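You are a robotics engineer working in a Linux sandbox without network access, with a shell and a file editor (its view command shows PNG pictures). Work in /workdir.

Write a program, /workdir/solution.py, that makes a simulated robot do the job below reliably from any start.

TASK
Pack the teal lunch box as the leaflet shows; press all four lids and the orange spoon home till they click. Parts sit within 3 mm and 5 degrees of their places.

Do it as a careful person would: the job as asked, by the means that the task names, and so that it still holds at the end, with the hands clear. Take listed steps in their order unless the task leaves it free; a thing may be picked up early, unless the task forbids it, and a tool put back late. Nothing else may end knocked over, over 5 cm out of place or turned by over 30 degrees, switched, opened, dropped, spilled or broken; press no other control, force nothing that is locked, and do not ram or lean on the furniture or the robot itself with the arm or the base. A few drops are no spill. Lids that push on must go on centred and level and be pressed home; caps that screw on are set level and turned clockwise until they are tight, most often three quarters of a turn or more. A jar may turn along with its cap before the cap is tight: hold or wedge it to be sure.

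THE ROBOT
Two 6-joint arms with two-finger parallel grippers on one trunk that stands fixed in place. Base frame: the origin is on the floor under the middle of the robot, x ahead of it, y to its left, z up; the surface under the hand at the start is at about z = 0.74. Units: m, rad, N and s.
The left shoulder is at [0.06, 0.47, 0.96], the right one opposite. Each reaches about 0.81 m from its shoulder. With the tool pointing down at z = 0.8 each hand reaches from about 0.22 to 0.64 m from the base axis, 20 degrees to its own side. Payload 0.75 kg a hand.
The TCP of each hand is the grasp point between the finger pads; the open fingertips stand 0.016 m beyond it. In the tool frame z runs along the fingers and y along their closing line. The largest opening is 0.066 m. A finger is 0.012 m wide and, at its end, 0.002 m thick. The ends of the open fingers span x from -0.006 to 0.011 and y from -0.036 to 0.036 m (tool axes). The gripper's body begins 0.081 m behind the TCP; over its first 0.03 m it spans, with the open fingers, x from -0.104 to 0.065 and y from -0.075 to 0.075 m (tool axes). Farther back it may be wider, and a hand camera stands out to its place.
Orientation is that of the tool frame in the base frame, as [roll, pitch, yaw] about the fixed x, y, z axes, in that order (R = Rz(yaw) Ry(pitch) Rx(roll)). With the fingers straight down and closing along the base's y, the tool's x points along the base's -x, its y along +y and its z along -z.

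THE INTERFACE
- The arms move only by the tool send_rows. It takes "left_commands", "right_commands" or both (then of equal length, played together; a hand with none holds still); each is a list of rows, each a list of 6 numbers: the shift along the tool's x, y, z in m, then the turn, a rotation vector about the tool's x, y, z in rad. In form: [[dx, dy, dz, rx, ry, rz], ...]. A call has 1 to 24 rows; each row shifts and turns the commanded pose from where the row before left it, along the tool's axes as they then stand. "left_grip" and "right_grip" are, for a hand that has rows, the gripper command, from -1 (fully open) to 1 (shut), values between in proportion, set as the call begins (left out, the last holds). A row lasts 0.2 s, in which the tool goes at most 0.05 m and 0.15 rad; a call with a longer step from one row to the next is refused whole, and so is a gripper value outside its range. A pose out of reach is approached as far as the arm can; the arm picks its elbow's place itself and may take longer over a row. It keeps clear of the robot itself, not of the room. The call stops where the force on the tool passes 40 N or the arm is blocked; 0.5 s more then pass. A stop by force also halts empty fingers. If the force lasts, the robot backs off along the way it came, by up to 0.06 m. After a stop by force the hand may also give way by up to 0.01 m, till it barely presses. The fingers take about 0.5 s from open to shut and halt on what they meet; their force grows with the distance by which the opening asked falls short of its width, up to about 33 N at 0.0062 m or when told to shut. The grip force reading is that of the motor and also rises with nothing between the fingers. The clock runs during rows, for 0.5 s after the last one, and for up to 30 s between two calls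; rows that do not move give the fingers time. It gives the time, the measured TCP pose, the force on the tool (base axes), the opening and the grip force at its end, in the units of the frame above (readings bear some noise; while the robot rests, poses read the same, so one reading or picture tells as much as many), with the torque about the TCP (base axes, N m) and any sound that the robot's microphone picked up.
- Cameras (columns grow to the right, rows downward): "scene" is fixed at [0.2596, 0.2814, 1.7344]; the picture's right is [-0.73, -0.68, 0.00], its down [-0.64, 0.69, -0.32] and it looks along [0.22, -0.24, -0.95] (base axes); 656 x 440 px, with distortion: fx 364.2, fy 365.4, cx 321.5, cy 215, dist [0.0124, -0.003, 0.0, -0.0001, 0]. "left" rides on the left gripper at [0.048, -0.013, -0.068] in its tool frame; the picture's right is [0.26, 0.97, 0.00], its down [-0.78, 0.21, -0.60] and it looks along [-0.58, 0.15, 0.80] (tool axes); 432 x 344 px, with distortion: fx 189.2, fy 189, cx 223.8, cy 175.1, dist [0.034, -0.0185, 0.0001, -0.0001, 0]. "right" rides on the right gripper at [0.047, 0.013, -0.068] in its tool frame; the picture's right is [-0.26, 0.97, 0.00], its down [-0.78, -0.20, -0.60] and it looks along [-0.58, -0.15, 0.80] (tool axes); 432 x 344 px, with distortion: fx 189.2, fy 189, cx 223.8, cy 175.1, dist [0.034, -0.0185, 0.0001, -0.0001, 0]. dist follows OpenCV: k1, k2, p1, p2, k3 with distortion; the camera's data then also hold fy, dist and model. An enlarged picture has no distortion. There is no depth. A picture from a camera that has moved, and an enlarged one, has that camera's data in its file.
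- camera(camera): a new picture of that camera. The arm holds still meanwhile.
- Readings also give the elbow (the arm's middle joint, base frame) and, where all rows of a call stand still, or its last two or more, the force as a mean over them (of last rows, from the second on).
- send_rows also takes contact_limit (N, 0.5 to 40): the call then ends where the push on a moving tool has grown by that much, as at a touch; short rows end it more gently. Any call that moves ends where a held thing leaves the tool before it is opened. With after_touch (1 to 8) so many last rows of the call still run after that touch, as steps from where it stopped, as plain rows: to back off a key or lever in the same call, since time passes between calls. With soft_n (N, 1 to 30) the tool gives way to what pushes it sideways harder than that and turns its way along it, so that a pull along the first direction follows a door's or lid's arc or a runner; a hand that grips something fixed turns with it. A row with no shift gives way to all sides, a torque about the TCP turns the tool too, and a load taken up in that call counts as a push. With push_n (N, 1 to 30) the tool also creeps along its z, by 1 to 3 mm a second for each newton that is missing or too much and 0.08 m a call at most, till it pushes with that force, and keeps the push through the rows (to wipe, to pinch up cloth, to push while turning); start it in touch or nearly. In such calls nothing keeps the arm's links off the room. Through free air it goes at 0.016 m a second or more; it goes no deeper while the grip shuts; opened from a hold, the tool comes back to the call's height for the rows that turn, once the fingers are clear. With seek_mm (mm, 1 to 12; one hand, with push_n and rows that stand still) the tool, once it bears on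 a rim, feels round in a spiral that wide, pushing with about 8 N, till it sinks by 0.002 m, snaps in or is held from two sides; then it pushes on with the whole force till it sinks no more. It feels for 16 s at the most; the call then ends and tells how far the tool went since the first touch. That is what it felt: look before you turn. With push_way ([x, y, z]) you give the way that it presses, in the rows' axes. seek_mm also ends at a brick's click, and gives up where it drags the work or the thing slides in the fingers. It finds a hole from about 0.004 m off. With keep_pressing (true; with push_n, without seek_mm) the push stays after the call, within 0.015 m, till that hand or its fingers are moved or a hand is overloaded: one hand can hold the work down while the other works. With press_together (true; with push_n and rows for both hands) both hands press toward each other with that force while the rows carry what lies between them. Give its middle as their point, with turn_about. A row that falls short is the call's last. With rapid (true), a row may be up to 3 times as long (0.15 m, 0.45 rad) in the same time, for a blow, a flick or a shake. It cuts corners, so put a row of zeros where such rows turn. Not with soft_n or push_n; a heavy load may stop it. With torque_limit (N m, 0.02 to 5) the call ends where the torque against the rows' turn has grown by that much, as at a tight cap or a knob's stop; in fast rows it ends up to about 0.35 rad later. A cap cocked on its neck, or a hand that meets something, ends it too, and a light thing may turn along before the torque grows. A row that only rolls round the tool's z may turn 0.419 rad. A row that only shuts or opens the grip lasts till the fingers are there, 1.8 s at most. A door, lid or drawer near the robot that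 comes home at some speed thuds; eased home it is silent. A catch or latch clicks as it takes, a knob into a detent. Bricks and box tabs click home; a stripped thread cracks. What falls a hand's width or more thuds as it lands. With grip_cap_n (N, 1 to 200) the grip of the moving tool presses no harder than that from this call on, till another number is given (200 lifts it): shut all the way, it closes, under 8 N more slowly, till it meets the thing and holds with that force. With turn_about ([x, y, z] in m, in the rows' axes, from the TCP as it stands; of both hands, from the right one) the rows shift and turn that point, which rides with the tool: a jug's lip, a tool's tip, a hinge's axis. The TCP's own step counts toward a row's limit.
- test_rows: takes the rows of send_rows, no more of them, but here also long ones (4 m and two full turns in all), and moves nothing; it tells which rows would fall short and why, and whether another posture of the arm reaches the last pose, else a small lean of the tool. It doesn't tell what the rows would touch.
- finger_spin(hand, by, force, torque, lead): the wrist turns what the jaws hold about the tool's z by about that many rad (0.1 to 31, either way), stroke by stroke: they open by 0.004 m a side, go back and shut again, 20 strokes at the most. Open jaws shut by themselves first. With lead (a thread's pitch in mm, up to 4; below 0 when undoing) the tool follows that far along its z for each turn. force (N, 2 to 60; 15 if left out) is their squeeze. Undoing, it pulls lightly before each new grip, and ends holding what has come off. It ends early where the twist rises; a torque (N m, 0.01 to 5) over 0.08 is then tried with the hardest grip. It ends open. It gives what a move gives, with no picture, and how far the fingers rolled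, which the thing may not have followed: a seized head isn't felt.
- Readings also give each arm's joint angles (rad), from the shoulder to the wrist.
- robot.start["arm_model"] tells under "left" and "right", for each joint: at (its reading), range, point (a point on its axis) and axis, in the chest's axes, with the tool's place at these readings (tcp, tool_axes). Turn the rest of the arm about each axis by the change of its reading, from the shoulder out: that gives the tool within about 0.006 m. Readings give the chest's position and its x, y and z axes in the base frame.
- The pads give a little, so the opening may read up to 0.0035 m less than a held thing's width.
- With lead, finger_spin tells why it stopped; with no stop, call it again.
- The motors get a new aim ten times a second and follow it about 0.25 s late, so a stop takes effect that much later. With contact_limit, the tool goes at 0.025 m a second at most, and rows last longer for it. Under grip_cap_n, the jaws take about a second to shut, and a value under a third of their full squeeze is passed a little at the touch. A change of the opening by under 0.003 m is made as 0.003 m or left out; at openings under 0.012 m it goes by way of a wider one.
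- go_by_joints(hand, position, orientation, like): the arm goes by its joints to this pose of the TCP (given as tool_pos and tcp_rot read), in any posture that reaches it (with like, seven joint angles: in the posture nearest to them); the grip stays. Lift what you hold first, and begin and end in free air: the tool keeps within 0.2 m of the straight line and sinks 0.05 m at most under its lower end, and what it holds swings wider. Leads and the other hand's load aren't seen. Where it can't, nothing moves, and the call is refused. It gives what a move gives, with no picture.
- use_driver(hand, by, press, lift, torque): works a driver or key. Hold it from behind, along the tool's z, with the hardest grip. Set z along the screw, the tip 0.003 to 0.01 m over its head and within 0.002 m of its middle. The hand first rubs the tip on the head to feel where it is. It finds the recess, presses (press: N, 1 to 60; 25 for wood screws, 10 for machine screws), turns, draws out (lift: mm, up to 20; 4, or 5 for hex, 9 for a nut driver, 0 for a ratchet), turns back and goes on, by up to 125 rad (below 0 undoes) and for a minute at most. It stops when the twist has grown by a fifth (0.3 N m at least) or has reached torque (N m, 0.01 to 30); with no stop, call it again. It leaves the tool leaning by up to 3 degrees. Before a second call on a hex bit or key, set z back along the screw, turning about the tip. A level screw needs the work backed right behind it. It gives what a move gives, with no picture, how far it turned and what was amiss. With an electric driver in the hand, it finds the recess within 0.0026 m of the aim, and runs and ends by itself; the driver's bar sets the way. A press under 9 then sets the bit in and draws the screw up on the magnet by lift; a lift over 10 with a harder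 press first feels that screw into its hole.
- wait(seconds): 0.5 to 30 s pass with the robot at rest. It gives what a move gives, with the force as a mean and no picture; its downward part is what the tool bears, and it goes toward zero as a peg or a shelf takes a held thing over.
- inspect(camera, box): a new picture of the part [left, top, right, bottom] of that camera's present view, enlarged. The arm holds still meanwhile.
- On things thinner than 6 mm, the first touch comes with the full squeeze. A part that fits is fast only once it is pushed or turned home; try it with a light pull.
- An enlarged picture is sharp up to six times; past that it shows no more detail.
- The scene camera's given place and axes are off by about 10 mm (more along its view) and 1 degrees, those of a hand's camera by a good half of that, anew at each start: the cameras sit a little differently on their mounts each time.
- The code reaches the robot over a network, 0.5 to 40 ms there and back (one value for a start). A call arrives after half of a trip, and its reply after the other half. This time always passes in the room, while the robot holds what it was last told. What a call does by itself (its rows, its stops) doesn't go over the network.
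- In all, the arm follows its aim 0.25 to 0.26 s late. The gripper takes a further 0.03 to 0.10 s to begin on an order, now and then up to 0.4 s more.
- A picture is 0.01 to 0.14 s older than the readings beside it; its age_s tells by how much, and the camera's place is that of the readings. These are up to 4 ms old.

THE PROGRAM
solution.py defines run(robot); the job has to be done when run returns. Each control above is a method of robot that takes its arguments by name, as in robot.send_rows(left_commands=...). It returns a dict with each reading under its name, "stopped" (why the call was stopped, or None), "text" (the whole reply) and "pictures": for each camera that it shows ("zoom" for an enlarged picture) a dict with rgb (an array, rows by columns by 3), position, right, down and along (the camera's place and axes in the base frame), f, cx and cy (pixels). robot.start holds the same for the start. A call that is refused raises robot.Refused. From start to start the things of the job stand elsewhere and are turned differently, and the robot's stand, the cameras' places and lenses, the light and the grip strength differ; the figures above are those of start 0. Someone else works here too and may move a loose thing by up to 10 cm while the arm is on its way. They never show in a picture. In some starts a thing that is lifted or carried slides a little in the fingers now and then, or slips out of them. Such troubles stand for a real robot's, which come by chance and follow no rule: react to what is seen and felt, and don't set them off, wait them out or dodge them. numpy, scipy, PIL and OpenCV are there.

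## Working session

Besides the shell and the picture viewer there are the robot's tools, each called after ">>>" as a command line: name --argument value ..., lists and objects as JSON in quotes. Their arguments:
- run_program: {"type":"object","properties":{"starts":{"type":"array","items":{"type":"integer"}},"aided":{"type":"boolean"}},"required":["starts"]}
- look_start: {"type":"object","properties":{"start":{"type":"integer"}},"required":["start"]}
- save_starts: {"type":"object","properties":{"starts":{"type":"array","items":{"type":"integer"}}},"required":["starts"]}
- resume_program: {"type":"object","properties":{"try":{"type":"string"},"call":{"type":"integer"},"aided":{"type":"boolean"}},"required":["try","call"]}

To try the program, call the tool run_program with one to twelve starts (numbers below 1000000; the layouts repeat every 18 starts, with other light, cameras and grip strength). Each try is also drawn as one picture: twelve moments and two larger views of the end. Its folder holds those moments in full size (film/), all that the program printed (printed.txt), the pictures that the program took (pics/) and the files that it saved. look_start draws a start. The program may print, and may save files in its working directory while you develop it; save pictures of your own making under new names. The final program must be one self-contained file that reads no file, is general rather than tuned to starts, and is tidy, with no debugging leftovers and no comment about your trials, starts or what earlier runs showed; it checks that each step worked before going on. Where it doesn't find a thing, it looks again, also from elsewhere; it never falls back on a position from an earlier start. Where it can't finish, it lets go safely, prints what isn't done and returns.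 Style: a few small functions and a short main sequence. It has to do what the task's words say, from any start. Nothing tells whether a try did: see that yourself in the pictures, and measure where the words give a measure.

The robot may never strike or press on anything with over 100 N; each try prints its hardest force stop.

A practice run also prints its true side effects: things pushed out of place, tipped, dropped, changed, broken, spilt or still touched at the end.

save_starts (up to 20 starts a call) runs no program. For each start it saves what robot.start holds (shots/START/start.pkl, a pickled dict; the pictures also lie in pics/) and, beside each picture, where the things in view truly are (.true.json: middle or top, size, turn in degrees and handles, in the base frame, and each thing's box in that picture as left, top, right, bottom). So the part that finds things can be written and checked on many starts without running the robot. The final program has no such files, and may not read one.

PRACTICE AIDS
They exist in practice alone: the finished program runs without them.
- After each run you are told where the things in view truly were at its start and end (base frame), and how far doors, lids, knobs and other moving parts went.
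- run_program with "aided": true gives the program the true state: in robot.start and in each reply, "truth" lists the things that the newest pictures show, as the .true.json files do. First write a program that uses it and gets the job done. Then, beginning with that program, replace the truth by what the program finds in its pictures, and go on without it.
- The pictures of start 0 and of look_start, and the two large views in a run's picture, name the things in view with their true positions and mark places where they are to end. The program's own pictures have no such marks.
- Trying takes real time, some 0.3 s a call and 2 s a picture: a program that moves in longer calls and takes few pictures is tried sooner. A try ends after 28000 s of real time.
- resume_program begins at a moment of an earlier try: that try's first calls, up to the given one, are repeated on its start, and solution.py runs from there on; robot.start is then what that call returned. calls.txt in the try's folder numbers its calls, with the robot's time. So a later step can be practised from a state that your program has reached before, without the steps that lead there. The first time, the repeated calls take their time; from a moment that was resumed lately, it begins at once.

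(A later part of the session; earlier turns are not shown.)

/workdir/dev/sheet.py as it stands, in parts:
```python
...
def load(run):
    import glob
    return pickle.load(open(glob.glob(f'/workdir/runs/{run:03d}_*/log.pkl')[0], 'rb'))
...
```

```bash
cd /workdir && cat src/60_plan.py; cat dev/rec.py; cat dev/w.py; cat mk; cat judge; cat dev/none.py
```

```text
# ---------------------------------------------------------------- choosing grips, and a stand for the box

UNFIT = 40  # a plan that costs this much can't be carried out


class Grips:
    """Ways to hold a thing: tool poses in its frame, by spot and lean and then by roll. Each spot is x, y, z, yaw and a cost.

    A thing ends square to the pads, whatever the roll with which it was taken.
    """

    def __init__(self, width, spots, leans=(0, -10, 12, 24, 35), rolls=((0, 0),)):
        tools, costs = [], []
        for (x, y, z, yaw, cost), lean, (roll, extra) in product(spots, leans, rolls):
            rotation = about_z(yaw * DEG) @ about_x(roll * DEG) @ about_y(np.pi - lean * DEG)
            tools.append(pose(np.array([x, y, z + 4.8 * np.sin(abs(lean) * DEG)]) * MM - rotation @ TIP, rotation))
            costs.append(cost + extra + (lean / 28) ** 2 + 0.5 * (lean < 0))
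        self.tools, self.costs = np.reshape(tools, (-1, len(rolls), 4, 4)), np.reshape(costs, (-1, len(rolls)))
        self.held = self.tools[:, :1]
        self.width, self.wide, self.loose = width * MM, min(max(width + 11, 20) * MM, WIDE_OPEN), max(width + 3, 13) * MM


def around(tools, thing, place):
    """Those tool poses on a thing at this place, for each of its symmetries."""
    return place @ thing.symmetries @ tools[..., None, :, :]


@dataclass(eq=False)
class Job:
    """One part to pack. Its seat is a pose on its host; the gates are poses on the way in, from the seat."""
    thing: Body
    hand: Hand
    host: Body
    seat: np.ndarray
    grips: Grips
    gates: tuple
    play: float = 1.2 * MM  # how closely the first gate has to be met
    slack: float = 4.5 * MM  # how far beside its seat it may seem to be
    drop: float = 1 * MM  # from how high above its seat it may be let go
    sway: float = 0  # how far it is swayed on its way to the last gate but one, to find its slots
    squeeze: float = 200
    stroke: float = 0  # how far it has to be pressed till it clicks
    held_home: bool = False  # whether it is pressed home before it is let go
    soft: bool = False  # whether nothing guides it to its seat
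    covers: bool = False  # whether it hides its seat from the cameras
    origin: tuple = None  # what it was taken from, and its pose on that
    clicks: int = 0  # how many clicks had been heard when it was last brought to its seat
    error: float = 0  # how far beside its seat it was seen to lie
    done: bool = False

    @property
    def place(self):
        return self.host.pose @ self.seat

    def misfit(self):
        """How far the thing is from its place: sideways, upward and in its tilt."""
        thing, relative = self.thing, inv(self.place) @ self.thing.pose
        x, y, z = apply(relative, thing.middle) - thing.middle
        twist = abs(wrap(yaw_of(relative), thing.period)) * thing.radius * (thing.period > np.pi / 2)
        return np.hypot(np.hypot(x, y), 0.5 * twist), z, np.arccos(min(relative[2, 2], 1))

    def clicked(self):
        return self.stroke > 0 and self.hand.robot.clicks > self.clicks

    def seated(self, slack):
        aside, height, tilt = self.misfit()
        return aside < slack and height < self.stroke + 3.5 * MM and tilt < 6 * DEG

    def settle(self, height=0):
        """Sets the thing upright in the map, so high above its seat."""
        thing = self.thing
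        thing.local = flat(*apply(thing.local, thing.middle)[:2], self.seat[2, 3] + height, yaw_of(thing.local))


def crowding(bodies, tools, hull, drop):
    """What it costs that the gripper comes close to bodies, and how far above these tool poses it has to stay."""
    middle = tools[..., :3, 3].reshape(-1, 3).mean(0)
    rise, near = (Relief(bodies, middle, margin).depth(tools, hull).clip(0) for margin in (0.7 * MM, 3.5 * MM))
    return 2 * (rise / drop) ** 2 + UNFIT * (rise > drop) + np.minimum((near - rise) / (8 * MM), 2), rise


def pick_costs(bench, job):
    tools, packed = around(job.grips.tools, job.thing, job.thing.pose), bench.box in job.thing.chain()
    hull = job.hand.hull(job.grips.loose if packed else job.grips.wide)
    cost, rise = crowding(bench.standing(but=job.thing), tools, hull, job.drop if packed and not job.soft else 1.5 * MM)
    return cost + job.hand.strain(tools) + job.grips.costs[..., None], rise


def place_costs(bench, job, tools, leeway=0):
    return crowding(bench.standing(but=job.thing), tools, job.hand.hull(job.grips.loose - leeway), job.drop + leeway)


def choose_grip(bench, job):
    """The grip that serves best both to take a thing and to put it in, and how it then holds the thing."""
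    grips, (taking, rises) = job.grips, pick_costs(bench, job)
    tools = around(grips.held, job.thing, job.place)
    totals = taking + (place_costs(bench, job, tools)[0] + job.hand.strain(tools)).min(2, keepdims=True)
    best = grip, roll, symmetry = np.unravel_index(totals.argmin(), totals.shape)
    if totals[best] >= UNFIT:
        job.thing.found = False
        raise Trouble("no grip reaches both the thing and its place")
    job.thing.local = job.thing.local @ job.thing.symmetries[symmetry]
    return raised(grips.tools[grip, roll], rises[best]), raised(grips.held[grip, 0], rises[best])


def choose_seat(bench, job):
    """Which way round a held thing goes in best, and how far above its seat the fingers have to let go."""
    tools = around(inv(job.thing.local), job.thing, job.place)
    cost, rise = place_costs(bench, job, tools, (1 if job.soft else 3) * MM)
    cost = cost + np.minimum(job.hand.strain(tools), 3 * job.hand.strain(pose((-8 * MM, 0, 0)) @ tools))
    best = (cost - 0.3 * tools[:, :3, 0] @ job.hand.tool.pose[:3, 0]).argmin()
    if cost[best] >= UNFIT:
        raise BadHold("its place can't be reached as it is held")
    return job.thing.symmetries[best], rise[best]


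def rehearse(bench, jobs):
    """Packs the box in thought. Gives for each job its tool poses in the box's frame, and their costs apart from the reach."""
    before, options = [(job.thing.local, job.thing.parent) for job in jobs], []
    for job in jobs:
        tools = around(job.grips.held, job.thing, job.place)
        costs = pick_costs(bench, job)[0].min((1, 2), keepdims=True) + place_costs(bench, job, tools)[0]
        options.append((inv(bench.box.pose) @ tools[costs < UNFIT], costs[costs < UNFIT]))
        job.thing.local, job.thing.parent = job.seat, job.host
    for job, (local, parent) in zip(jobs, before):
        job.thing.local, job.thing.parent = local, parent
    return options


def free_stands(bench):
    """The poses to which the box can be slid in a straight way, its present one first."""
    box, relief = bench.box, Relief(bench.standing(but=bench.box), bench.box.pose[:3, 3], 7 * MM)
    steps = grid((0.22, 0.09, 90 * DEG), (0.012, 0.008, 6 * DEG))
    steps, rim = steps[steps[:, 0] < 0.03], Piece(block((-113, 113), (-78, 78), (2, 3))).edges(20 * MM)
    for share in (1, 0.8, 0.6, 0.4, 0.2):
        stands = np.tile(box.pose, (len(steps), 1, 1))
        stands[:, :2, 3] += share * steps[:, :2]
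        stands[:, :3, :3] = Rotation.from_euler("z", share * steps[:, 2:]).as_matrix() @ box.pose[:3, :3]
        steps = steps[relief.depth(stands, rim * (0.93 + 0.07 * share, 0.93 + 0.07 * share, 1)) < 0]
    return np.array([moved(box.pose, np.array([x, y, 0, 0, 0, yaw])) for x, y, yaw in [(0, 0, 0), *steps]])


def choose_stand(bench, jobs):
    """A better stand for the box, with the hand and the grip to slide it there; None if it stands well enough."""
    box, stands = bench.box, free_stands(bench)
    totals, urgent = np.zeros(len(stands)), list(takewhile(lambda job: job.hand is jobs[0].hand, jobs))
    for job, (tools, costs) in zip(jobs, rehearse(bench, jobs)):
        best = np.min([np.full(len(stands), UNFIT)] + [cost + job.hand.strain(stands @ tool) for tool, cost in zip(tools, costs)], 0)
        totals += best + 2 * UNFIT * (best == UNFIT) if job is jobs[0] else np.minimum(best, 20) * (1 if job in urgent else 0.35)
    grips, slides = HANDLE_GRIPS if bench.lid.parent is box else WALL_GRIPS, []
    tools, others = grips.tools[:, 0], [thing for thing in bench.standing() if thing is not box]
    costs = grips.costs[:, 0] + crowding(others, box.pose @ tools, bench.left.hull(grips.wide), 2 * MM)[0]
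    for hand in bench.hands:
        ways = costs + hand.strain(box.pose @ tools) + hand.strain(stands[:, None] @ tools)
        effort = 2.5 + 0.5 * len(bench.family(box)) + ways.min(1) + np.abs([yaw_of(stand @ inv(box.pose)) for stand in stands])
        best = (totals + effort + 9 * UNFIT * (effort >= UNFIT)).argmin()
        if effort[best] < UNFIT:
            slides.append((totals[best] + effort[best], (hand, tools[ways[best].argmin()], grips, stands[best])))
    return min([(totals[0], None)] + slides, key=lambda entry: entry[0])[1]


WALL_GRIPS = Grips(3, [(x, y, 48, yaw, 0) for x in (-75, -35, 35, 75) for y in (-77.5, 77.5) for yaw in (0, 180)]
                   + [(x, y, 48, yaw, 0) for x in (-112.5, 112.5) for y in (-40, 48) for yaw in (90, 270)])
HANDLE_GRIPS = Grips(16, [(0, 0, 64, yaw, 0) for yaw in (0, 180)])


import pickle, time, os, traceback
np.set_printoptions(precision=2, suppress=True, linewidth=220)
LOG = open('log.txt', 'w'); U = spread(1, 1, 1, 1, 1, 1); TAP = None; T0 = time.time()
import builtins
def say(*a): builtins.print(f'[{len(TAP.log)} {TAP.time:.0f} {time.time() - T0:.0f}]', *a, file=LOG, flush=True)
class Tap:
    """records every call"""
    def __init__(s, robot):
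        s.r = robot; s.start = robot.start; s.Refused = robot.Refused; s.log = [('start', {}, dict(robot.start), None)]; s.tag = None; s.truth = {}; s.time = 0; s.limit = 2600; s.seen = {}; s.see(robot.start)
    def see(s, r):
        if r.get('truth'): s.truth = r['truth']; s.seen.update({x['name']: [x] for x in s.truth})
    def __getattr__(s, name):
        def f(**kw):
            if s.time > s.limit: raise TimeoutError
            r = getattr(s.r, name)(**kw); s.log.append((name, kw, r, s.tag)); s.see(r); s.time = r.get('time', s.time)
            odd = {k: v for k, v in r.items() if v is not None and not k.startswith(('left', 'right', 'chest')) and 'times;' not in k and 'allow a turn' not in k and 'so far' not in k and k not in ('text', 'truth', 'pictures', 'time')}
            if odd or any(w in r.get('text', '') for w in ('click', 'thud', 'sound', 'heard')): say('   !!', odd, [l for l in r['text'].split('\n') if any(w in l for w in ('click', 'thud', 'sound', 'heard'))])
            return r
        return f
    def save(s): pickle.dump(s.log, open('log.pkl', 'wb'))
def overlay(P, bodies, scene, k=2, reach=2, gamma=0.75):
    im = (255 * (np.clip(P.rgb, 0, 255) / 255) ** gamma).astype(np.uint8)
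    im = cv2.resize(im, None, fx=k, fy=k, interpolation=cv2.INTER_CUBIC)
    for l in trace(P, bodies, scene, fine=True):
        e, c = find_edges(P, l, reach); j = (np.abs(e) + 99 * (c == 0)).argmin(1); m, c = e[np.arange(len(j)), j], c[np.arange(len(j)), j]; px = P.project(apply(l.body.pose, l.points))[0]
        for u, mm, cc in zip(px, m, c):
            col = (0, 255, 0) if cc > 0 and abs(mm) < 0.6 else (255, 255, 0) if cc > 0 and abs(mm) < 1.3 else (255, 0, 0) if cc > 0 else (255, 0, 255)
            cv2.circle(im, tuple(np.round(((u + .5) * k - .5) * 8).astype(int)), 9, col, -1, cv2.LINE_AA, 3)
    return im
def short(n): return ''.join(w[:3] for w in n.split())
def state(b):
    fr = b.kit + [f for h in (*b.hands, b.overhead) for f in (h.tool, h.camera)]
    return dict(frames=[(f.local.copy(), fr.index(f.parent) if f.parent else None, f.found) for f in fr], names=[t.name for t in b.kit], over=b.overhead.doubt,
                hands=[dict(bias=h.bias.copy(), memories=h.memories[-1:], doubt=h.doubt, q=h.q.copy(), width=h.width, load=b.kit.index(h.load) if h.load else None, arm=h.forearm.local, lead=h.lead.copy(), command=h.command.copy(), mount_known=h.mount_known) for h in b.hands])
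STATES = []
def versus(b, thing, host):
    """map and truth: thing in the host's frame"""
    def true(t):
        c = [x for x in TAP.truth if x['name'] == t.name] or getattr(TAP, 'seen', {}).get(t.name) if t is host else [x for x in TAP.truth if x['name'] == t.name]
        if not c: return None
        x = min(c, key=lambda x: norm(t.pose[:2, 3] - SHIFT[0] - x['centre'][:2])); return flat(*x['centre'], x['yaw'] * DEG)
    SHIFT = [np.zeros(2)]; h = true(host)
    if h is None: return ''
    SHIFT[0] = host.pose[:2, 3] - h[:2, 3]; a = true(thing)
    if a is None or h is None: return ''
    m = inv(h) @ a
    c = lambda t: pose((t.points.min(0) + t.points.max(0)) / 2); e = inv(host.pose @ c(host)) @ thing.pose @ c(thing)
    return f'true {m[:3, 3] / MM} yaw {yaw_of(m) / DEG:.0f} tilt {[x.get("tilt") for x in TAP.truth if x["name"] == thing.name]} map-true {(e - m)[:3, 3] / MM}'
def spy():
    g = globals(); adjust = Bench.adjust
    def adjust2(b, pictures, focus=None, loose=(), fixed=()):
        before = {h: h.tool.local for h in pictures}; n = len(TAP.log); STATES.append((n, TAP.tag, [h.side for h in pictures], focus and b.kit.index(focus), {b.kit.index(k): v for k, v in dict(loose).items()}, state(b)))
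        M = adjust(b, pictures, focus, loose, fixed)
        say('  look', *[f'{h.side[0]} {offset(before[h], h.tool.local) / U}' for h in pictures], ' '.join(f'{short(t.name)}:{m.share:.2f}/{m.count}' for t, m in M.items() if m.count > 9))
        for h, P in pictures.items():
            cv2.imwrite(f'v{n:04d}{h.side[0]}.jpg', overlay(P, b.things() + h.fingers, b.scene())[..., ::-1])
            if h.load: say('    in hand', h.load.local[:3, 3] / MM, Rotation.from_matrix(h.load.local[:3, :3]).as_euler('xyz') / DEG, ' in box', offset(np.eye(4), inv(b.box.pose) @ h.load.pose) / U, versus(b, h.load, b.box))
        return M
    Bench.adjust = adjust2
    swoop = Arm.swoop
    def swoop2(h, top, goal, spot, wrist):
        n = len(TAP.log); swoop(h, top, goal, spot, wrist); say('  swoop', len(TAP.log) - n, offset(goal @ pose(spot), h.read @ pose(spot)) / U, 'dq', (h.q[3:] - wrist) * 1000)
    tv = g['travel']
    def tv2(b, h, goal):
        r = h.reading(goal); tv(b, h, goal); say('  swoop travel', h.side[0], offset(r, h.read) / U)
    g['travel'] = tv2
    Arm.swoop = swoop2
    lower = Hand.lower
    def lower2(h, spot, *goals):
        ok = lower(h, spot, *goals); say('  lower', ok, offset(goals[-1] @ pose(spot), h.tool.pose @ pose(spot)) / U); return ok
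    Hand.lower = lower2
    press = Arm.press
    def press2(h, *a, **k):
        r = h.read; n = len(TAP.log); ok = press(h, *a, **k); say('  press', offset(r, h.read) / U, ' '.join('%.1f:%.0f%s' % ((x[2][h.side + '_tool_pos'][2] - r[2, 3]) / MM, x[2][h.side + '_force'][2], '*' * bool(x[2].get('heard'))) for x in TAP.log[n:])); return ok
    Arm.press = press2
    wr = Hand.wriggle
    def wr2(h, spot, goal, sway):
        wr(h, spot, goal, sway); say('  wriggle', offset(goal @ pose(spot), h.tool.pose @ pose(spot)) / U)
    Hand.wriggle = wr2
    slid = Bench.has_slid
    def slid2(b, h, P):
        l = h.load.local; r = slid(b, h, P)
        if r: say('SLID', offset(l, h.load.local) / U)
        return r
    Bench.has_slid = slid2
    g['print'] = lambda *a: say('TROUBLE', *a)
    cs = g['check_seat']
    def cs2(b, job):
        try: cs(b, job)
        finally: say('END', job.thing.name, np.array(job.misfit()) / U[[0, 0, 3]], 'done' * job.done, versus(b, job.thing, b.box))
    g['check_seat'] = cs2
    grip = Hand.grip
    def grip2(h, w, *a):
        grip(h, w, *a); say(f'  grip {h.side[0]} {w / MM:.1f} -> {h.width / MM:.1f}', TAP.log[-1][2][h.side + '_grip_force'])
    Hand.grip = grip2
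    def traced(name, show):
        f = g[name]
        def f2(*a, **k):
            say(name, *[x.thing.name if isinstance(x, Job) else getattr(x, 'name', getattr(x, 'side', '')) for x in a[1:]]); t = time.process_time()
            r = f(*a, **k)
            if show: say(' ', name, '->', show(r, *a), f'cpu {time.process_time() - t:.1f}')
            return r
        g[name] = f2
    def eul(m): return f'{apply(m, TIP) / MM} {Rotation.from_matrix(m[:3, :3] @ about_y(np.pi)).as_euler("yxz") / DEG}'
    for name, show in dict(seek=lambda r, *a: r, find_again=None, tamp=None, put_back=None, fetch=None, deliver=None, take_stock=None, choose_grip=lambda r, *a: (eul(r[0]), eul(r[1])[-16:]), choose_seat=lambda r, *a: (round(yaw_of(r[0]) / DEG), round(r[1] / MM, 1)),
                           choose_stand=lambda r, b, *a: (b.box.pose[:2, 3] / MM, round(yaw_of(b.box.pose) / DEG), r and (r[0].side, eul(r[1]), r[3][:2, 3] / MM, round(yaw_of(r[3]) / DEG)))).items():
        if name in g: traced(name, show)
real_run = globals().get('run')
def main(R):
    g = globals(); pk = g['pack']
    def pk2(b, job, rest): R.tag = job.thing.name; return pk(b, job, rest)
    g['pack'] = pk2
    real_run(R)
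def run(robot):
    global TAP
    TAP = Tap(robot); spy()
    try: main(TAP)
    except Exception: say(traceback.format_exc())
    finally: TAP.save(); pickle.dump(STATES, open('states.pkl', 'wb')); say('cpu', time.process_time())
# offline helpers on top of the real sources
import sys, glob, pickle, time, json, os
sys.path.insert(0, '/workdir/dev')
from sheet import load, pic, mosaic, sheet
for f in sorted(glob.glob('/workdir/src/*.py')): exec(compile(open(f).read(), f, 'exec'))
exec(open('/workdir/dev/rec.py').read().replace("open('log.txt', 'w')", "sys.stdout").replace('def run(', 'def run_('))
def given(p): return pose(p['position'], Rotation.from_matrix(np.array([p['right'], p['down'], p['along']]).T).as_matrix())
draw = overlay
def ms(M): return ' '.join(f'{short(b.name)}:{m.share:.2f}/{m.count}' for b, m in M.items() if m.count)
def eul(m): return f'{apply(m, TIP) / MM} {Rotation.from_matrix(m[:3, :3] @ about_y(np.pi)).as_euler("yxz") / DEG}'
def true_bench(s):
    """a bench with the map filled from the truth of a saved start"""
    class F: start = pickle.load(open(f'/workdir/shots/{s}/start.pkl', 'rb'))
    tr = json.load(open(glob.glob(f'/workdir/shots/{s}/pics/*scene.true.json')[0])); tr = tr if isinstance(tr, list) else tr.get('things', tr)
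    b = Bench(F); jobs = list_jobs(b); tr = list(tr)
    for t in b.kit[:]:
        x = next(x for x in tr if x['name'] == t.name); tr.remove(x)
        t.local = flat(*x['centre'][:2], TABLE + .004 * (t is not b.box), x['yaw'] * DEG); t.found = True
    tray = b.add('tray', tray_shape(268, 'dark'), 180); tray.local = jobs[0].thing.local @ at(0, -83, -4)
    board = b.add('board', tray_shape(228, 'wood'), 180)
    pots = np.mean([j.thing.pose[:3, 3] for j in jobs[3:6]], 0); P = sorted((j.thing.pose[:2, 3] for j in jobs[3:6]), key=lambda p: p[1]); y = np.arctan2(*(P[2] - P[0])[::-1]) + np.pi
    board.local = flat(*pots[:2], TABLE, y) @ at(0, -133)
    for t, w, i in ((tray, 268, -1), (board, 228, 1)):
        t.found = True; u = b.add('surroundings', surroundings_shape(w, i)); u.parent, u.found = t, True
    b.trays = [board, tray]
    return b, jobs
class Replay:
    """the looks of a run, with the map as it stood before each"""
    def __init__(s, run):
        s.L = pickle.load(open(f'/workdir/runs/{run}/log.pkl', 'rb')); s.S = pickle.load(open(f'/workdir/runs/{run}/states.pkl', 'rb'))
    def at(s, n, which=0):
        global TAP
        e = [x for x in s.S if x[0] == n][which]; st = e[-1]
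        class F: start = s.L[0][2]
        b = Bench(F); jobs = list_jobs(b)
        for nm in st['names'][len(b.kit):]:
            if nm == 'surroundings': b.add(nm, surroundings_shape(*((228, 1) if b.kit[-1].name == 'board' else (268, -1))))
            else: b.add(nm, tray_shape(*((228, 'wood') if nm == 'board' else (268, 'dark'))), 180)
        fr = b.kit + [f for h in (*b.hands, b.overhead) for f in (h.tool, h.camera)]; b.overhead.doubt = st.get('over', 1); b.trays = [t for t in b.kit if t.name in ('board', 'tray')]
        for h, d in zip(b.hands, st['hands']):
            h.__dict__.update(d); h.load = b.kit[d['load']] if d['load'] is not None else None; h.read = h.forward(h.q); h.forearm.local = d.get('arm', h.forearm.local)
            for f, w in zip(h.fingers, (1, -1)): f.local = pose((0, w * h.width / 2, 0))
        for f, (l, p, fo) in zip(fr, st['frames']): f.local, f.parent, f.found = l, fr[p] if p is not None else None, fo
        P = {}
        for side in e[2]:
            h = getattr(b, side.replace('scene', 'overhead')); r = [x[2] for x in s.L[:n] if x[0] == 'inspect' and x[1]['camera'] == side][-1]; P[h] = Picture(r['pictures']['zoom'], h.camera)
        class T: truth = ([x[2]['truth'] for x in s.L[:n] if x[2].get('truth')] or [[]])[-1]; log = []; time = 0
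        TAP = T
        focus = b.kit[e[3]] if len(e) > 5 and e[3] is not None else None
        return b, jobs, P, focus, {b.kit[k]: v for k, v in e[-2].items()}
def views(b, P, k=2): return [overlay(p, b.things() + h.fingers, b.scene(), k) for h, p in P.items()]
def save(ims, cols=2):
    w = min(864, 1728 // cols); ims = [cv2.resize(i, (w, w * 688 // 864), interpolation=cv2.INTER_AREA) for i in ims]
    while len(ims) % cols: ims.append(ims[0] * 0)
    cv2.imwrite('/workdir/pics/a.png', np.vstack([np.hstack(ims[i:i + cols]) for i in range(0, len(ims), cols)])[..., ::-1])
def track(run, lo, hi, side, spot=TIP, frame=None):
    """the read pose after each call, against the first, in the box's axes"""
    R = Replay(run); n = max(x[0] for x in R.S if x[0] <= lo); b = R.at(n, -1)[0]; h = getattr(b, side); A = b.box.pose[:3, :3]; first = None
    if h.load is not None and spot is TIP: spot = apply(h.load.local, h.load.middle)
    for i in range(lo - 1, hi):
        nm, kw, r, _ = R.L[i]
        if side + '_tool_pos' not in r: continue
        Arm.note(h, r); m = h.read @ pose(spot)
        if first is None: first = m; q0 = h.q
        o = offset(first, m); print(i + 1, nm[:4], len(kw.get(side + '_commands', [])), o[:3] @ A / MM, o[3:] @ A / DEG, 'dq', np.round((h.q - q0) * 1000).astype(int), 'F', np.array(r[side + '_force']) @ A, round(r[side + '_grip_width'] / MM, 1), r.get('heard') or '')
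def follow(run, lo, hi, side, name, near=None):
    """the true pose of a thing in the box after each call, beside the read fingertips"""
    L = pickle.load(open(f'/workdir/runs/{run}/log.pkl', 'rb')); first = None; box = None
    for i in range(hi):
        nm, kw, r, _ = L[i]; T = r.get('truth') or []
        box = next((x for x in T if x['name'] == 'teal lunch box'), box)
        if i < lo - 1 or nm != 'send_rows': continue
        B = flat(*box['centre'][:2], TABLE, box['yaw'] * DEG); A = B[:3, :3]
        tip = apply(pose(r[side + '_tool_pos'], Rotation.from_euler('xyz', r[side + '_tcp_rot']).as_matrix()), TIP)
        if first is None: first = tip
        c = sorted((x for x in T if x['name'] == name), key=lambda x: norm(tip[:2] - x['centre'][:2]))[:1]
        print(i + 1, len(kw.get(side + '_commands', [])), 'tip', (tip - first) @ A / MM, 'w %.1f' % (r[side + '_grip_width'] / MM), 'F', np.array(r[side + '_force']) @ A, *[f"thing {apply(inv(B), x['centre']) / MM} {x['yaw'] - box['yaw']:.0f} t{x.get('tilt')}" for x in c], 'box', box['centre'][:2])
def joints(run, lo, hi, side):
    """commanded and read joints, call by call"""
    R = Replay(run); e = max((x for x in R.S if x[0] <= lo), key=lambda x: x[0]); n = e[0]; b = R.at(n, -1)[0]; h = getattr(b, side); cmd = h.command; q0 = h.q; print('lead', (h.lead * 1000).round().astype(int).tolist(), 'q', q0)
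    for i in range(n, hi):
        nm, kw, r, _ = R.L[i]
        if side + '_commands' not in kw: continue
        for row in kw[side + '_commands']: cmd = cmd @ pose(row[:3], turn(row[3:]))
        Arm.note(h, r)
        if i >= lo - 1: print(i + 1, len(kw[side + '_commands']), 'aim', np.round((h.solve(cmd) - q0) * 1000).astype(int), 'q', np.round((h.q - q0) * 1000).astype(int), 'aim-q', np.round((h.solve(cmd) - h.q) * 1000).astype(int), apply(h.read, TIP) / MM)
#!/bin/bash
# mk dev/x.py : solution.py = sources + recorder + experiment
cd /workdir; cat src/*.py dev/rec.py "$@" > solution.py; python3 -m py_compile solution.py
#!/usr/bin/env python3
# judge RUN...: end errors from the truth in aided logs;  judge - : from pasted "truly, at the end" lines
import sys, re, glob, pickle, numpy as np
P = {'long divider': [(0, 10.5)], 'short divider': [(6, -32.5), (38, -32.5)], 'green guacamole pot': [(-70, 45)], 'red salsa pot': [(0, 45)], 'yellow queso pot': [(70, 45)], 'green pot lid': [(-70, 45)], 'red pot lid': [(0, 45)], 'yellow pot lid': [(70, 45)],
     'foil burrito': [(-53.2, -54.3), (-53.2, -10.8)], 'blue ice pack': [(22, -32.5)], 'mandarin': [(75.2, -32.5)], 'lunch box lid': [(0, 0)], 'orange spoon': [(20.5, -50)]}
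Z = {'long divider': 767, 'short divider': 767, 'green guacamole pot': 764, 'red salsa pot': 764, 'yellow queso pot': 764, 'green pot lid': 782.3, 'red pot lid': 782.3, 'yellow pot lid': 782.3, 'foil burrito': 762, 'blue ice pack': 766, 'mandarin': 762, 'lunch box lid': 806, 'orange spoon': 807}
YAW = {'long divider': 0, 'short divider': 90, 'foil burrito': 0, 'blue ice pack': 90, 'lunch box lid': 0, 'orange spoon': 0}
def one(T, out):
    box = next((x for x in T if x['name'] == 'teal lunch box'), None)
    if not box: return
    a = np.radians(box['yaw']); R = np.array([[np.cos(a), np.sin(a)], [-np.sin(a), np.cos(a)]])
    for x in T:
        if x['name'] in P:
            p = R @ (np.array(x['centre'][:2]) - box['centre'][:2]) * 1000; k = int(np.argmin([np.hypot(*(p - q)) for q in P[x['name']]])); e = p - P[x['name']][k]
            per = 360 if x['name'] in ('orange spoon', 'long divider', 'lunch box lid') else 180
            yaw = (x['yaw'] - box['yaw'] - YAW[x['name']] + per / 2) % per - per / 2 if x['name'] in YAW else 0
            if np.hypot(*e) < 40 or (x['name'], k) not in out: out[x['name'], k] = (e, x['centre'][2] * 1000 - Z[x['name']], yaw, x.get('tilt') or 0)
def show(tag, out):
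    s = ''; bad = []
    for n in P:
        for k in range(len(P[n])):
            if (n, k) not in out: s += f' [{n}: unseen]'; continue
            e, z, yaw, t = out[n, k]; r = np.hypot(*e)
            if r > 3 or abs(z) > 1.1 or abs(yaw) > 5 or 5 < t < 175: bad.append(f'{n}{k} {e.round(1)} z{z:.0f} yaw{yaw:.0f} t{t}')
            if n in ('foil burrito', 'blue ice pack', 'mandarin') or r > 2: s += f' {n.split()[-1][:4]}({e[0]:.1f},{e[1]:.1f})={r:.1f}'
    print(tag, 'BAD ' + '; '.join(bad) if bad else 'ok', s)
if sys.argv[1] == '-':
    for i, l in enumerate(l for l in sys.stdin if 'middle' in l):
        T = [dict(name=m[0].split(': ')[-1].strip(), centre=[float(v) for v in m[1].split(',')], yaw=float(m[2])) for m in re.findall(r'([^;]*?) (?:middle )?\[([^\]]*)\], turned (\S+)', l)]; out = {}; one(T, out); show(i, out)
else:
    for run in sys.argv[1:]:
        for d in sorted(glob.glob(f'/workdir/runs/{run}*/log.pkl')):
            out = {}
            for e in pickle.load(open(d, 'rb')): one(e[2].get('truth') or [], out)
            show(d.split('/')[-2], out)
```

```bash
cd /workdir && grep -n "burrito" runs/025_start8/log.txt | head -30; ls runs/025_start8 | head -100 | tr '\n' ' '; cat lg; cat show
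```

```text
444:[489 882 1407] fetch foil burrito
445:[489 882 1407] choose_grip foil burrito
455:[501 907 1432] deliver foil burrito
456:[501 907 1432] choose_seat foil burrito
461:[505 914 1445] choose_seat foil burrito
478:[528 961 1509] END foil burrito [4.53 0.   0.  ] done true [-52.6  -50.97  -7.  ] yaw 180 tilt [2, 2] map-true [-0.43  1.19  0.4 ]
481:[528 961 1510] fetch foil burrito
482:[528 961 1510] choose_grip foil burrito
493:[543 993 1540] deliver foil burrito
494:[543 993 1540] choose_seat foil burrito
497:[544 996 1543] TROUBLE foil burrito: the left arm was stopped: stopped in row 7 (left hand): the held thing left the tool; the commanded pose is now the measured one
505:[551 1003 1556] find_again foil burrito
513:[554 1011 1565] fetch foil burrito
514:[554 1011 1565] choose_grip foil burrito
524:[566 1038 1588] deliver foil burrito
525:[566 1038 1588] choose_seat foil burrito
530:[569 1043 1598] choose_seat foil burrito
545:[590 1088 1657] END foil burrito [1.1 0.  0. ] done true [-51.7  -10.78  -7.  ] yaw 180 tilt [2, 2] map-true [-0.4  -0.06  0.4 ]
730:[822 1491 2119] TROUBLE Not done: foil burrito
calls.txt film film.png log.pkl log.txt pics printed.txt solution.py states.pkl v0006s.jpg v0008l.jpg v0010r.jpg v0011s.jpg v0014l.jpg v0016l.jpg v0017s.jpg v0020r.jpg v0021l.jpg v0022r.jpg v0024r.jpg v0027l.jpg v0033l.jpg v0044s.jpg v0047r.jpg v0052r.jpg v0059l.jpg v0059r.jpg v0067l.jpg v0067r.jpg v0072l.jpg v0072r.jpg v0083l.jpg v0083r.jpg v0090l.jpg v0090r.jpg v0093r.jpg v0099r.jpg v0111l.jpg v0111r.jpg v0115l.jpg v0115r.jpg v0121l.jpg v0121r.jpg v0132l.jpg v0132r.jpg v0139l.jpg v0139r.jpg v0142r.jpg v0146r.jpg v0157l.jpg v0157r.jpg v0163l.jpg v0163r.jpg v0167l.jpg v0167r.jpg v0177l.jpg v0177r.jpg v0184l.jpg v0184r.jpg v0186r.jpg v0189l.jpg v0195l.jpg v0202l.jpg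 v0202r.jpg v0208l.jpg v0208r.jpg v0213l.jpg v0213r.jpg v0217l.jpg v0217r.jpg v0224l.jpg v0224r.jpg v0227l.jpg v0230l.jpg v0237l.jpg v0237r.jpg v0243l.jpg v0243r.jpg v0249l.jpg v0249r.jpg v0253l.jpg v0253r.jpg v0260l.jpg v0260r.jpg v0263l.jpg v0268l.jpg v0276l.jpg v0276r.jpg v0282l.jpg v0282r.jpg v0286l.jpg v0286r.jpg v0290l.jpg v0290r.jpg v0294l.jpg v0294r.jpg v0301l.jpg v0301r.jpg v0304l.jpg v0310l.jpg #!/usr/bin/env python3
# lg RUN [from to] [-v]: compact log
import sys,re
a=[x for x in sys.argv[1:] if x[0]!='-']; v='-v' in sys.argv; q='-q' in sys.argv
lo,hi=(int(a[1]),int(a[2])) if len(a)>2 else (16,10**9)
cur=''; out=[]; n=0
def rnd(t): return re.sub(r'\s+',' ',re.sub(r'-?\d+\.\d*',lambda m:('%.1f'%float(m.group())).replace('-0.0','0').replace('.0','') if ':' not in t[max(0,m.start()-1):m.start()] else m.group()[1:],t)).replace('[ ','[').replace(' ]',']')
for l in open(f'/workdir/runs/{a[0]}/log.txt'):
    m=re.match(r'\[(\d+) (\d+) \d+\] (.*)',l)
    if not m:
        if lo<=n<=hi: print(l.rstrip()[:200])
        continue
    n,t=int(m.group(1)),m.group(3).strip()
    w=t.split()
    if 'stops so far' in t and 'stopped' not in t and 'heard' not in t: continue
    if w[0] in('fetch','deliver','tamp'): cur=''.join(x[:3] for x in w[1:])
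    if not lo<=n<=hi or (w[0] in('choose_grip','choose_seat','choose_stand','seek') and '->' not in t): continue
    if q and w[0] in('look','in','swoop','grip','choose_seat','deliver','seek'): continue
    if w[0]=='swoop':
        if not v: continue
    if w[0]=='grip' and not v and w[2]!='0.0': continue
    if w[0]=='look': t=' '.join(x for x in w if ':' not in x or x.startswith(('teal',cur or 'teal')))
    if w[0]=='in' and not v: t=t[t.index('in box'):]; t='   '+re.sub(r'true \[.*?\] yaw \S+ ','',t)
    print(n,rnd(t)[:260])
#!/bin/bash
# show RUN cols names... : overlays side by side into pics/a.png
cd /workdir; rm -f pics/a.png; python3 - "$@" <<'PY'
import sys,cv2,numpy as np,glob
run,cols,names=sys.argv[1],int(sys.argv[2]),sys.argv[3:]
ims=[]
for n in names:
    r=run
    if ':' in n: r,n=n.split(':')
    f=f'runs/{r}/v{int(n[:-1]):04d}{n[-1]}.jpg'; im=cv2.resize(cv2.imread(f),(864,688))
    w=min(864,1728//cols); im=cv2.resize(im,(w,w*688//864),interpolation=cv2.INTER_AREA); cv2.putText(im,r+' '+n,(4,16),0,.5,(255,255,255),1); ims.append(im)
while len(ims)%cols: ims.append(ims[0]*0)
cv2.imwrite('pics/a.png',np.vstack([np.hstack(ims[i:i+cols]) for i in range(0,len(ims),cols)]))
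PY
```

```bash
cd /workdir && OMP_NUM_THREADS=1 ./p <<'EOF'
import pickle, glob
for d in sorted(glob.glob('/workdir/runs/02[1-5]*/log.pkl')):
    L = pickle.load(open(d,'rb'))
    T = L[0][2].get('truth') or []
    print(d.split('/')[-2], [(x['centre'], x['yaw'], x.get('tilt')) for x in T if 'burr' in x['name']])
EOF
```

```text
021_start0 [([0.415, 0.291, 0.762], -88.0, 0), ([0.34, 0.288, 0.762], -88.0, 0)]
021_start10 [([0.391, 0.283, 0.762], -86.0, 0), ([0.316, 0.277, 0.762], -86.0, 0)]
021_start12 [([0.424, 0.341, 0.762], -83.0, 0), ([0.312, 0.321, 0.762], 120.0, 0)]
021_start13 [([0.471, 0.399, 0.762], -92.0, 0), ([0.396, 0.402, 0.762], -92.0, 0)]
021_start14 [([0.411, 0.305, 0.762], -90.0, 2), ([0.336, 0.305, 0.762], -90.0, 2)]
021_start16 [([0.422, 0.441, 0.762], -89.0, 0), ([0.347, 0.44, 0.762], -89.0, 0)]
021_start17 [([0.419, 0.35, 0.762], -100.0, 0), ([0.329, 0.39, 0.762], -179.0, 0)]
021_start2 [([0.4, 0.355, 0.762], -90.0, 0), ([0.325, 0.355, 0.762], -90.0, 0)]
021_start6 [([0.4, 0.305, 0.762], -90.0, 2), ([0.302, 0.302, 0.762], -114.0, 2)]
021_start8 [([0.439, 0.416, 0.762], 98.0, 2), ([0.352, 0.363, 0.762], -135.0, 11)]
022_start0 [([0.415, 0.291, 0.762], -88.0, 0), ([0.34, 0.288, 0.762], -88.0, 0)]
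022_start17 [([0.419, 0.35, 0.762], -100.0, 0), ([0.329, 0.39, 0.762], -179.0, 0)]
022_start19 [([0.407, 0.304, 0.762], -90.0, 0), ([0.332, 0.303, 0.762], -90.0, 0)]
022_start22 [([0.4, 0.455, 0.762], -90.0, 2), ([0.325, 0.455, 0.762], -90.0, 2)]
022_start25 [([0.394, 0.283, 0.762], -85.0, 2), ([0.319, 0.277, 0.762], -85.0, 2)]
022_start29 [([0.4, 0.305, 0.762], -90.0, 0), ([0.325, 0.305, 0.762], -90.0, 0)]
022_start33 [([0.381, 0.265, 0.762], 145.0, 2), ([0.279, 0.266, 0.762], 85.0, 2)]
022_start35 [([0.419, 0.35, 0.762], -100.0, 0), ([0.329, 0.39, 0.762], -179.0, 0)]
023_start7 [([0.394, 0.283, 0.762], -85.0, 2), ([0.319, 0.277, 0.762], -85.0, 2)]
024_start1 [([0.406, 0.304, 0.762], -90.0, 0), ([0.331, 0.303, 0.762], -90.0, 0)]
024_start11 [([0.4, 0.305, 0.762], -90.0, 0), ([0.325, 0.305, 0.762], -90.0, 0)]
024_start7 [([0.394, 0.283, 0.762], -85.0, 2), ([0.319, 0.277, 0.762], -85.0, 2)]
024_start9 [([0.409, 0.3, 0.762], -91.0, 0), ([0.316, 0.274, 0.762], -126.0, 0)]
025_start0 [([0.415, 0.291, 0.762], -88.0, 0), ([0.34, 0.288, 0.762], -88.0, 0)]
025_start10 [([0.391, 0.283, 0.762], -86.0, 0), ([0.316, 0.277, 0.762], -86.0, 0)]
025_start12 [([0.424, 0.341, 0.762], -83.0, 0), ([0.312, 0.321, 0.762], 120.0, 0)]
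025_start13 [([0.471, 0.399, 0.762], -92.0, 0), ([0.396, 0.402, 0.762], -92.0, 0)]
025_start16 [([0.422, 0.441, 0.762], -89.0, 0), ([0.347, 0.44, 0.762], -89.0, 0)]
025_start17 [([0.419, 0.35, 0.762], -100.0, 0), ([0.329, 0.39, 0.762], -179.0, 0)]
025_start2 [([0.4, 0.355, 0.762], -90.0, 0), ([0.325, 0.355, 0.762], -90.0, 0)]
025_start8 [([0.439, 0.416, 0.762], 98.0, 2), ([0.352, 0.363, 0.762], -135.0, 11)]
```

```bash
cd /workdir && sed -n 440,480p runs/025_start8/log.txt | cut -c1-260; ./show 025_start8 2 491l 494l 501l 527l 2>&1 | tail -1; ls runs/025_start8/v04[89]* runs/025_start8/v05[0-3]*
```

```text
[489 882 1406]   look l [ 0.02  0.04 -0.18  0.03 -0.01 -0.  ] r [-0.    0.    0.03 -0.01  0.01  0.  ] tealunbox:0.75/203 lunboxlid:0.69/22 londiv:0.76/113 shodiv:0.81/33 shodiv:0.78/50 redsalpot:0.12/12 redpotlid:0.85/56 yelpotlid:0.84/75 foibur:0.49/14 foibur
[489 882 1406] END yellow pot lid [0. 0. 0.] done true [71.1  45.68 14.  ] yaw 16 tilt [0] map-true [-0.18  0.68 -1.1 ]
[489 882 1406] choose_stand 
[489 882 1407]   choose_stand -> (array([391.67,  95.86]), -82, None) cpu 0.7
[489 882 1407] fetch foil burrito
[489 882 1407] choose_grip foil burrito
[489 882 1407]   choose_grip -> ('[ 0.  0. 18.] [-0.  0. -0.]', '.] [-0.  0. -0.]') cpu 0.1
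[490 886 1409]   grip l 65.9 -> 66.0 0.0
[491 890 1413]   swoop travel l [-0.42 -2.58  2.83 -0.85 -0.79  0.53]
[492 890 1415]   look l [-1.03 -3.88  0.42 -0.87 -0.58 -0.54] foibur:0.74/57 foibur:0.55/36 bluicepac:0.81/32 man:0.69/31 boa:0.61/32
[495 898 1421]   swoop 3 [-1.23 -0.36  2.58 -0.84 -1.86 -0.61] dq [  6.21  -8.47 -15.74]
[496 898 1422]   look l [ 0.35 -0.12 -0.37 -0.11  0.04  0.02] foibur:0.81/70 foibur:0.59/37 bluicepac:0.73/26 man:0.75/12 boa:0.54/33
[497 900 1423]   grip l 47.0 -> 46.9 0.0
[499 902 1425]   lower True [ 0.32 -0.52 -0.16 -0.33 -0.35 -0.32]
[500 905 1429]   grip l 0.0 -> 35.6 4.2
[501 907 1432] deliver foil burrito
[501 907 1432] choose_seat foil burrito
[501 907 1432]   choose_seat -> (0, np.float64(35.7)) cpu 0.0
[503 914 1441]   swoop travel l [-1.28  2.4  -4.57  0.62  0.3   0.06]
[505 914 1444]   look l [ 0.52 -1.15 -0.73 -0.79  0.25  0.05] r [-0.08  0.07  0.46 -0.06  0.11 -0.07] tealunbox:0.73/241 lunboxlid:0.83/65 londiv:0.73/107 shodiv:0.74/42 shodiv:0.81/58 redsalpot:0.43/10 grepotlid:0.81/71 redpotlid:0.66/43 yelpotlid:0.67/39 foi
[505 914 1444]     in hand [ 5.13 -0.11 32.19] [-179.81   -1.07 -179.82]  in box [-55.34 -55.24  86.28  -0.36   0.98   0.02] true [-54.21 -55.81  74.  ] yaw 180 tilt [2, 10] map-true [-0.82  0.68  1.38]
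[505 914 1445] choose_seat foil burrito
[505 914 1445]   choose_seat -> (0, np.float64(37.5)) cpu 0.0
[509 926 1460]   swoop 4 [ 0.86  1.62 -2.56  0.04 -0.05  0.09] dq [-1.21 -8.1  -1.17]
[511 926 1463]   look l [-0.16 -0.71 -0.31  0.11 -0.07  0.1 ] r [-0.08  0.26  0.24 -0.08  0.06 -0.04] tealunbox:0.73/213 lunboxlid:0.89/60 londiv:0.74/106 shodiv:0.72/43 shodiv:0.80/65 grepotlid:0.73/60 redpotlid:0.74/34 yelpotlid:0.75/36 foibur:0.64/101 orasp
[511 926 1463]     in hand [ 5.33 -0.23 32.4 ] [-179.38   -0.43 -179.54]  in box [-54.24 -53.51  54.28   0.48  -0.64  -0.13] true [-53.96 -53.82  43.  ] yaw 180 tilt [2, 11] map-true [-0.47  0.17  0.38]
[513 935 1473]   swoop 2 [ 0.59  0.22 -0.26  0.39  0.14 -0.36] dq [-2.67 -0.04 -5.  ]
[515 935 1476]   look l [0.28 0.02 0.22 0.14 0.11 0.03] r [-0.09  0.04  0.03 -0.03 -0.06  0.  ] tealunbox:0.69/190 lunboxlid:0.85/62 londiv:0.75/105 shodiv:0.73/44 shodiv:0.78/74 grepotlid:0.65/45 redpotlid:0.79/34 yelpotlid:0.73/37 foibur:0.66/99 oraspo:0.67/
[515 935 1476]     in hand [ 4.86 -0.01 33.66] [-178.77    1.35 -179.75]  in box [-53.39 -53.36  42.35   0.15  -0.73  -0.13] true [-52.97 -53.95  32.  ] yaw 180 tilt [2, 10] map-true [-0.65  0.54 -0.55]
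[517 943 1485]   swoop 2 [ 0.04 -0.56 -1.44  0.25  0.13 -0.29] dq [-1.15 -5.44 -3.26]
[518 947 1489]   swoop 1 [ 0.02  0.43  0.36  0.22 -0.02 -0.34] dq [-3.25 -5.6  -3.34]
[520 947 1492]   look l [-0.09  0.04  0.44  0.01  0.06  0.03] r [ 0.13  0.14  0.11 -0.01  0.   -0.03] tealunbox:0.72/193 lunboxlid:0.86/67 londiv:0.75/102 shodiv:0.71/44 shodiv:0.78/72 grepotlid:0.59/40 redpotlid:0.81/33 yelpotlid:0.75/36 foibur:0.65/99 oraspo
[520 947 1492]     in hand [ 4.71  0.18 33.79] [-178.11    1.64 -179.74]  in box [-53.72 -54.1   44.16   0.36   0.14  -0.38] true [-53.09 -54.94  33.  ] yaw 180 tilt [2, 10] map-true [-0.59  0.73  0.26]
[521 950 1496]   grip l 39.6 -> 39.6 0.1
[524 954 1499]   grip l 65.9 -> 65.7 0.0
[526 954 1502]   look l [-0.06 -0.07 -0.48  0.01 -0.02  0.  ] r [ 0.42  0.18 -0.05  0.05  0.02 -0.06] tealunbox:0.73/236 lunboxlid:0.87/90 londiv:0.73/116 shodiv:0.66/69 shodiv:0.74/78 grepotlid:0.77/65 redpotlid:0.76/37 yelpotlid:0.64/49 foibur:0.65/76 oraspo
[527 961 1507]   swoop travel l [ 2.55 -2.57 -0.34 -0.28 -0.14  0.5 ]
[528 961 1509]   look l [ 0.56  1.41  1.66  0.02 -0.05 -0.25] tealunbox:0.57/120 lunboxlid:0.71/10 londiv:0.64/57 shodiv:0.46/31 shodiv:0.58/29 grepotlid:0.75/24 redpotlid:0.71/31 yelpotlid:0.45/27 foibur:0.69/43 bluicepac:0.72/25 man:0.83/32 oraspo:0.84/34 bo
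[528 961 1509] END foil burrito [4.53 0.   0.  ] done true [-52.6  -50.97  -7.  ] yaw 180 tilt [2, 2] map-true [-0.43  1.19  0.4 ]
[528 961 1509] choose_stand 
[528 961 1510]   choose_stand -> (array([391.86,  95.97]), -82, None) cpu 0.7

runs/025_start8/v0489l.jpg
runs/025_start8/v0489r.jpg
runs/025_start8/v0492l.jpg
runs/025_start8/v0496l.jpg
runs/025_start8/v0505l.jpg
runs/025_start8/v0505r.jpg
runs/025_start8/v0511l.jpg
runs/025_start8/v0511r.jpg
runs/025_start8/v0515l.jpg
runs/025_start8/v0515r.jpg
runs/025_start8/v0520l.jpg
runs/025_start8/v0520r.jpg
runs/025_start8/v0526l.jpg
runs/025_start8/v0526r.jpg
runs/025_start8/v0528l.jpg
runs/025_start8/v0531l.jpg
runs/025_start8/v0538l.jpg
```

```bash
cd /workdir && ./show 025_start8 2 492l 496l 515l 515r
```

```text
(no output)
```

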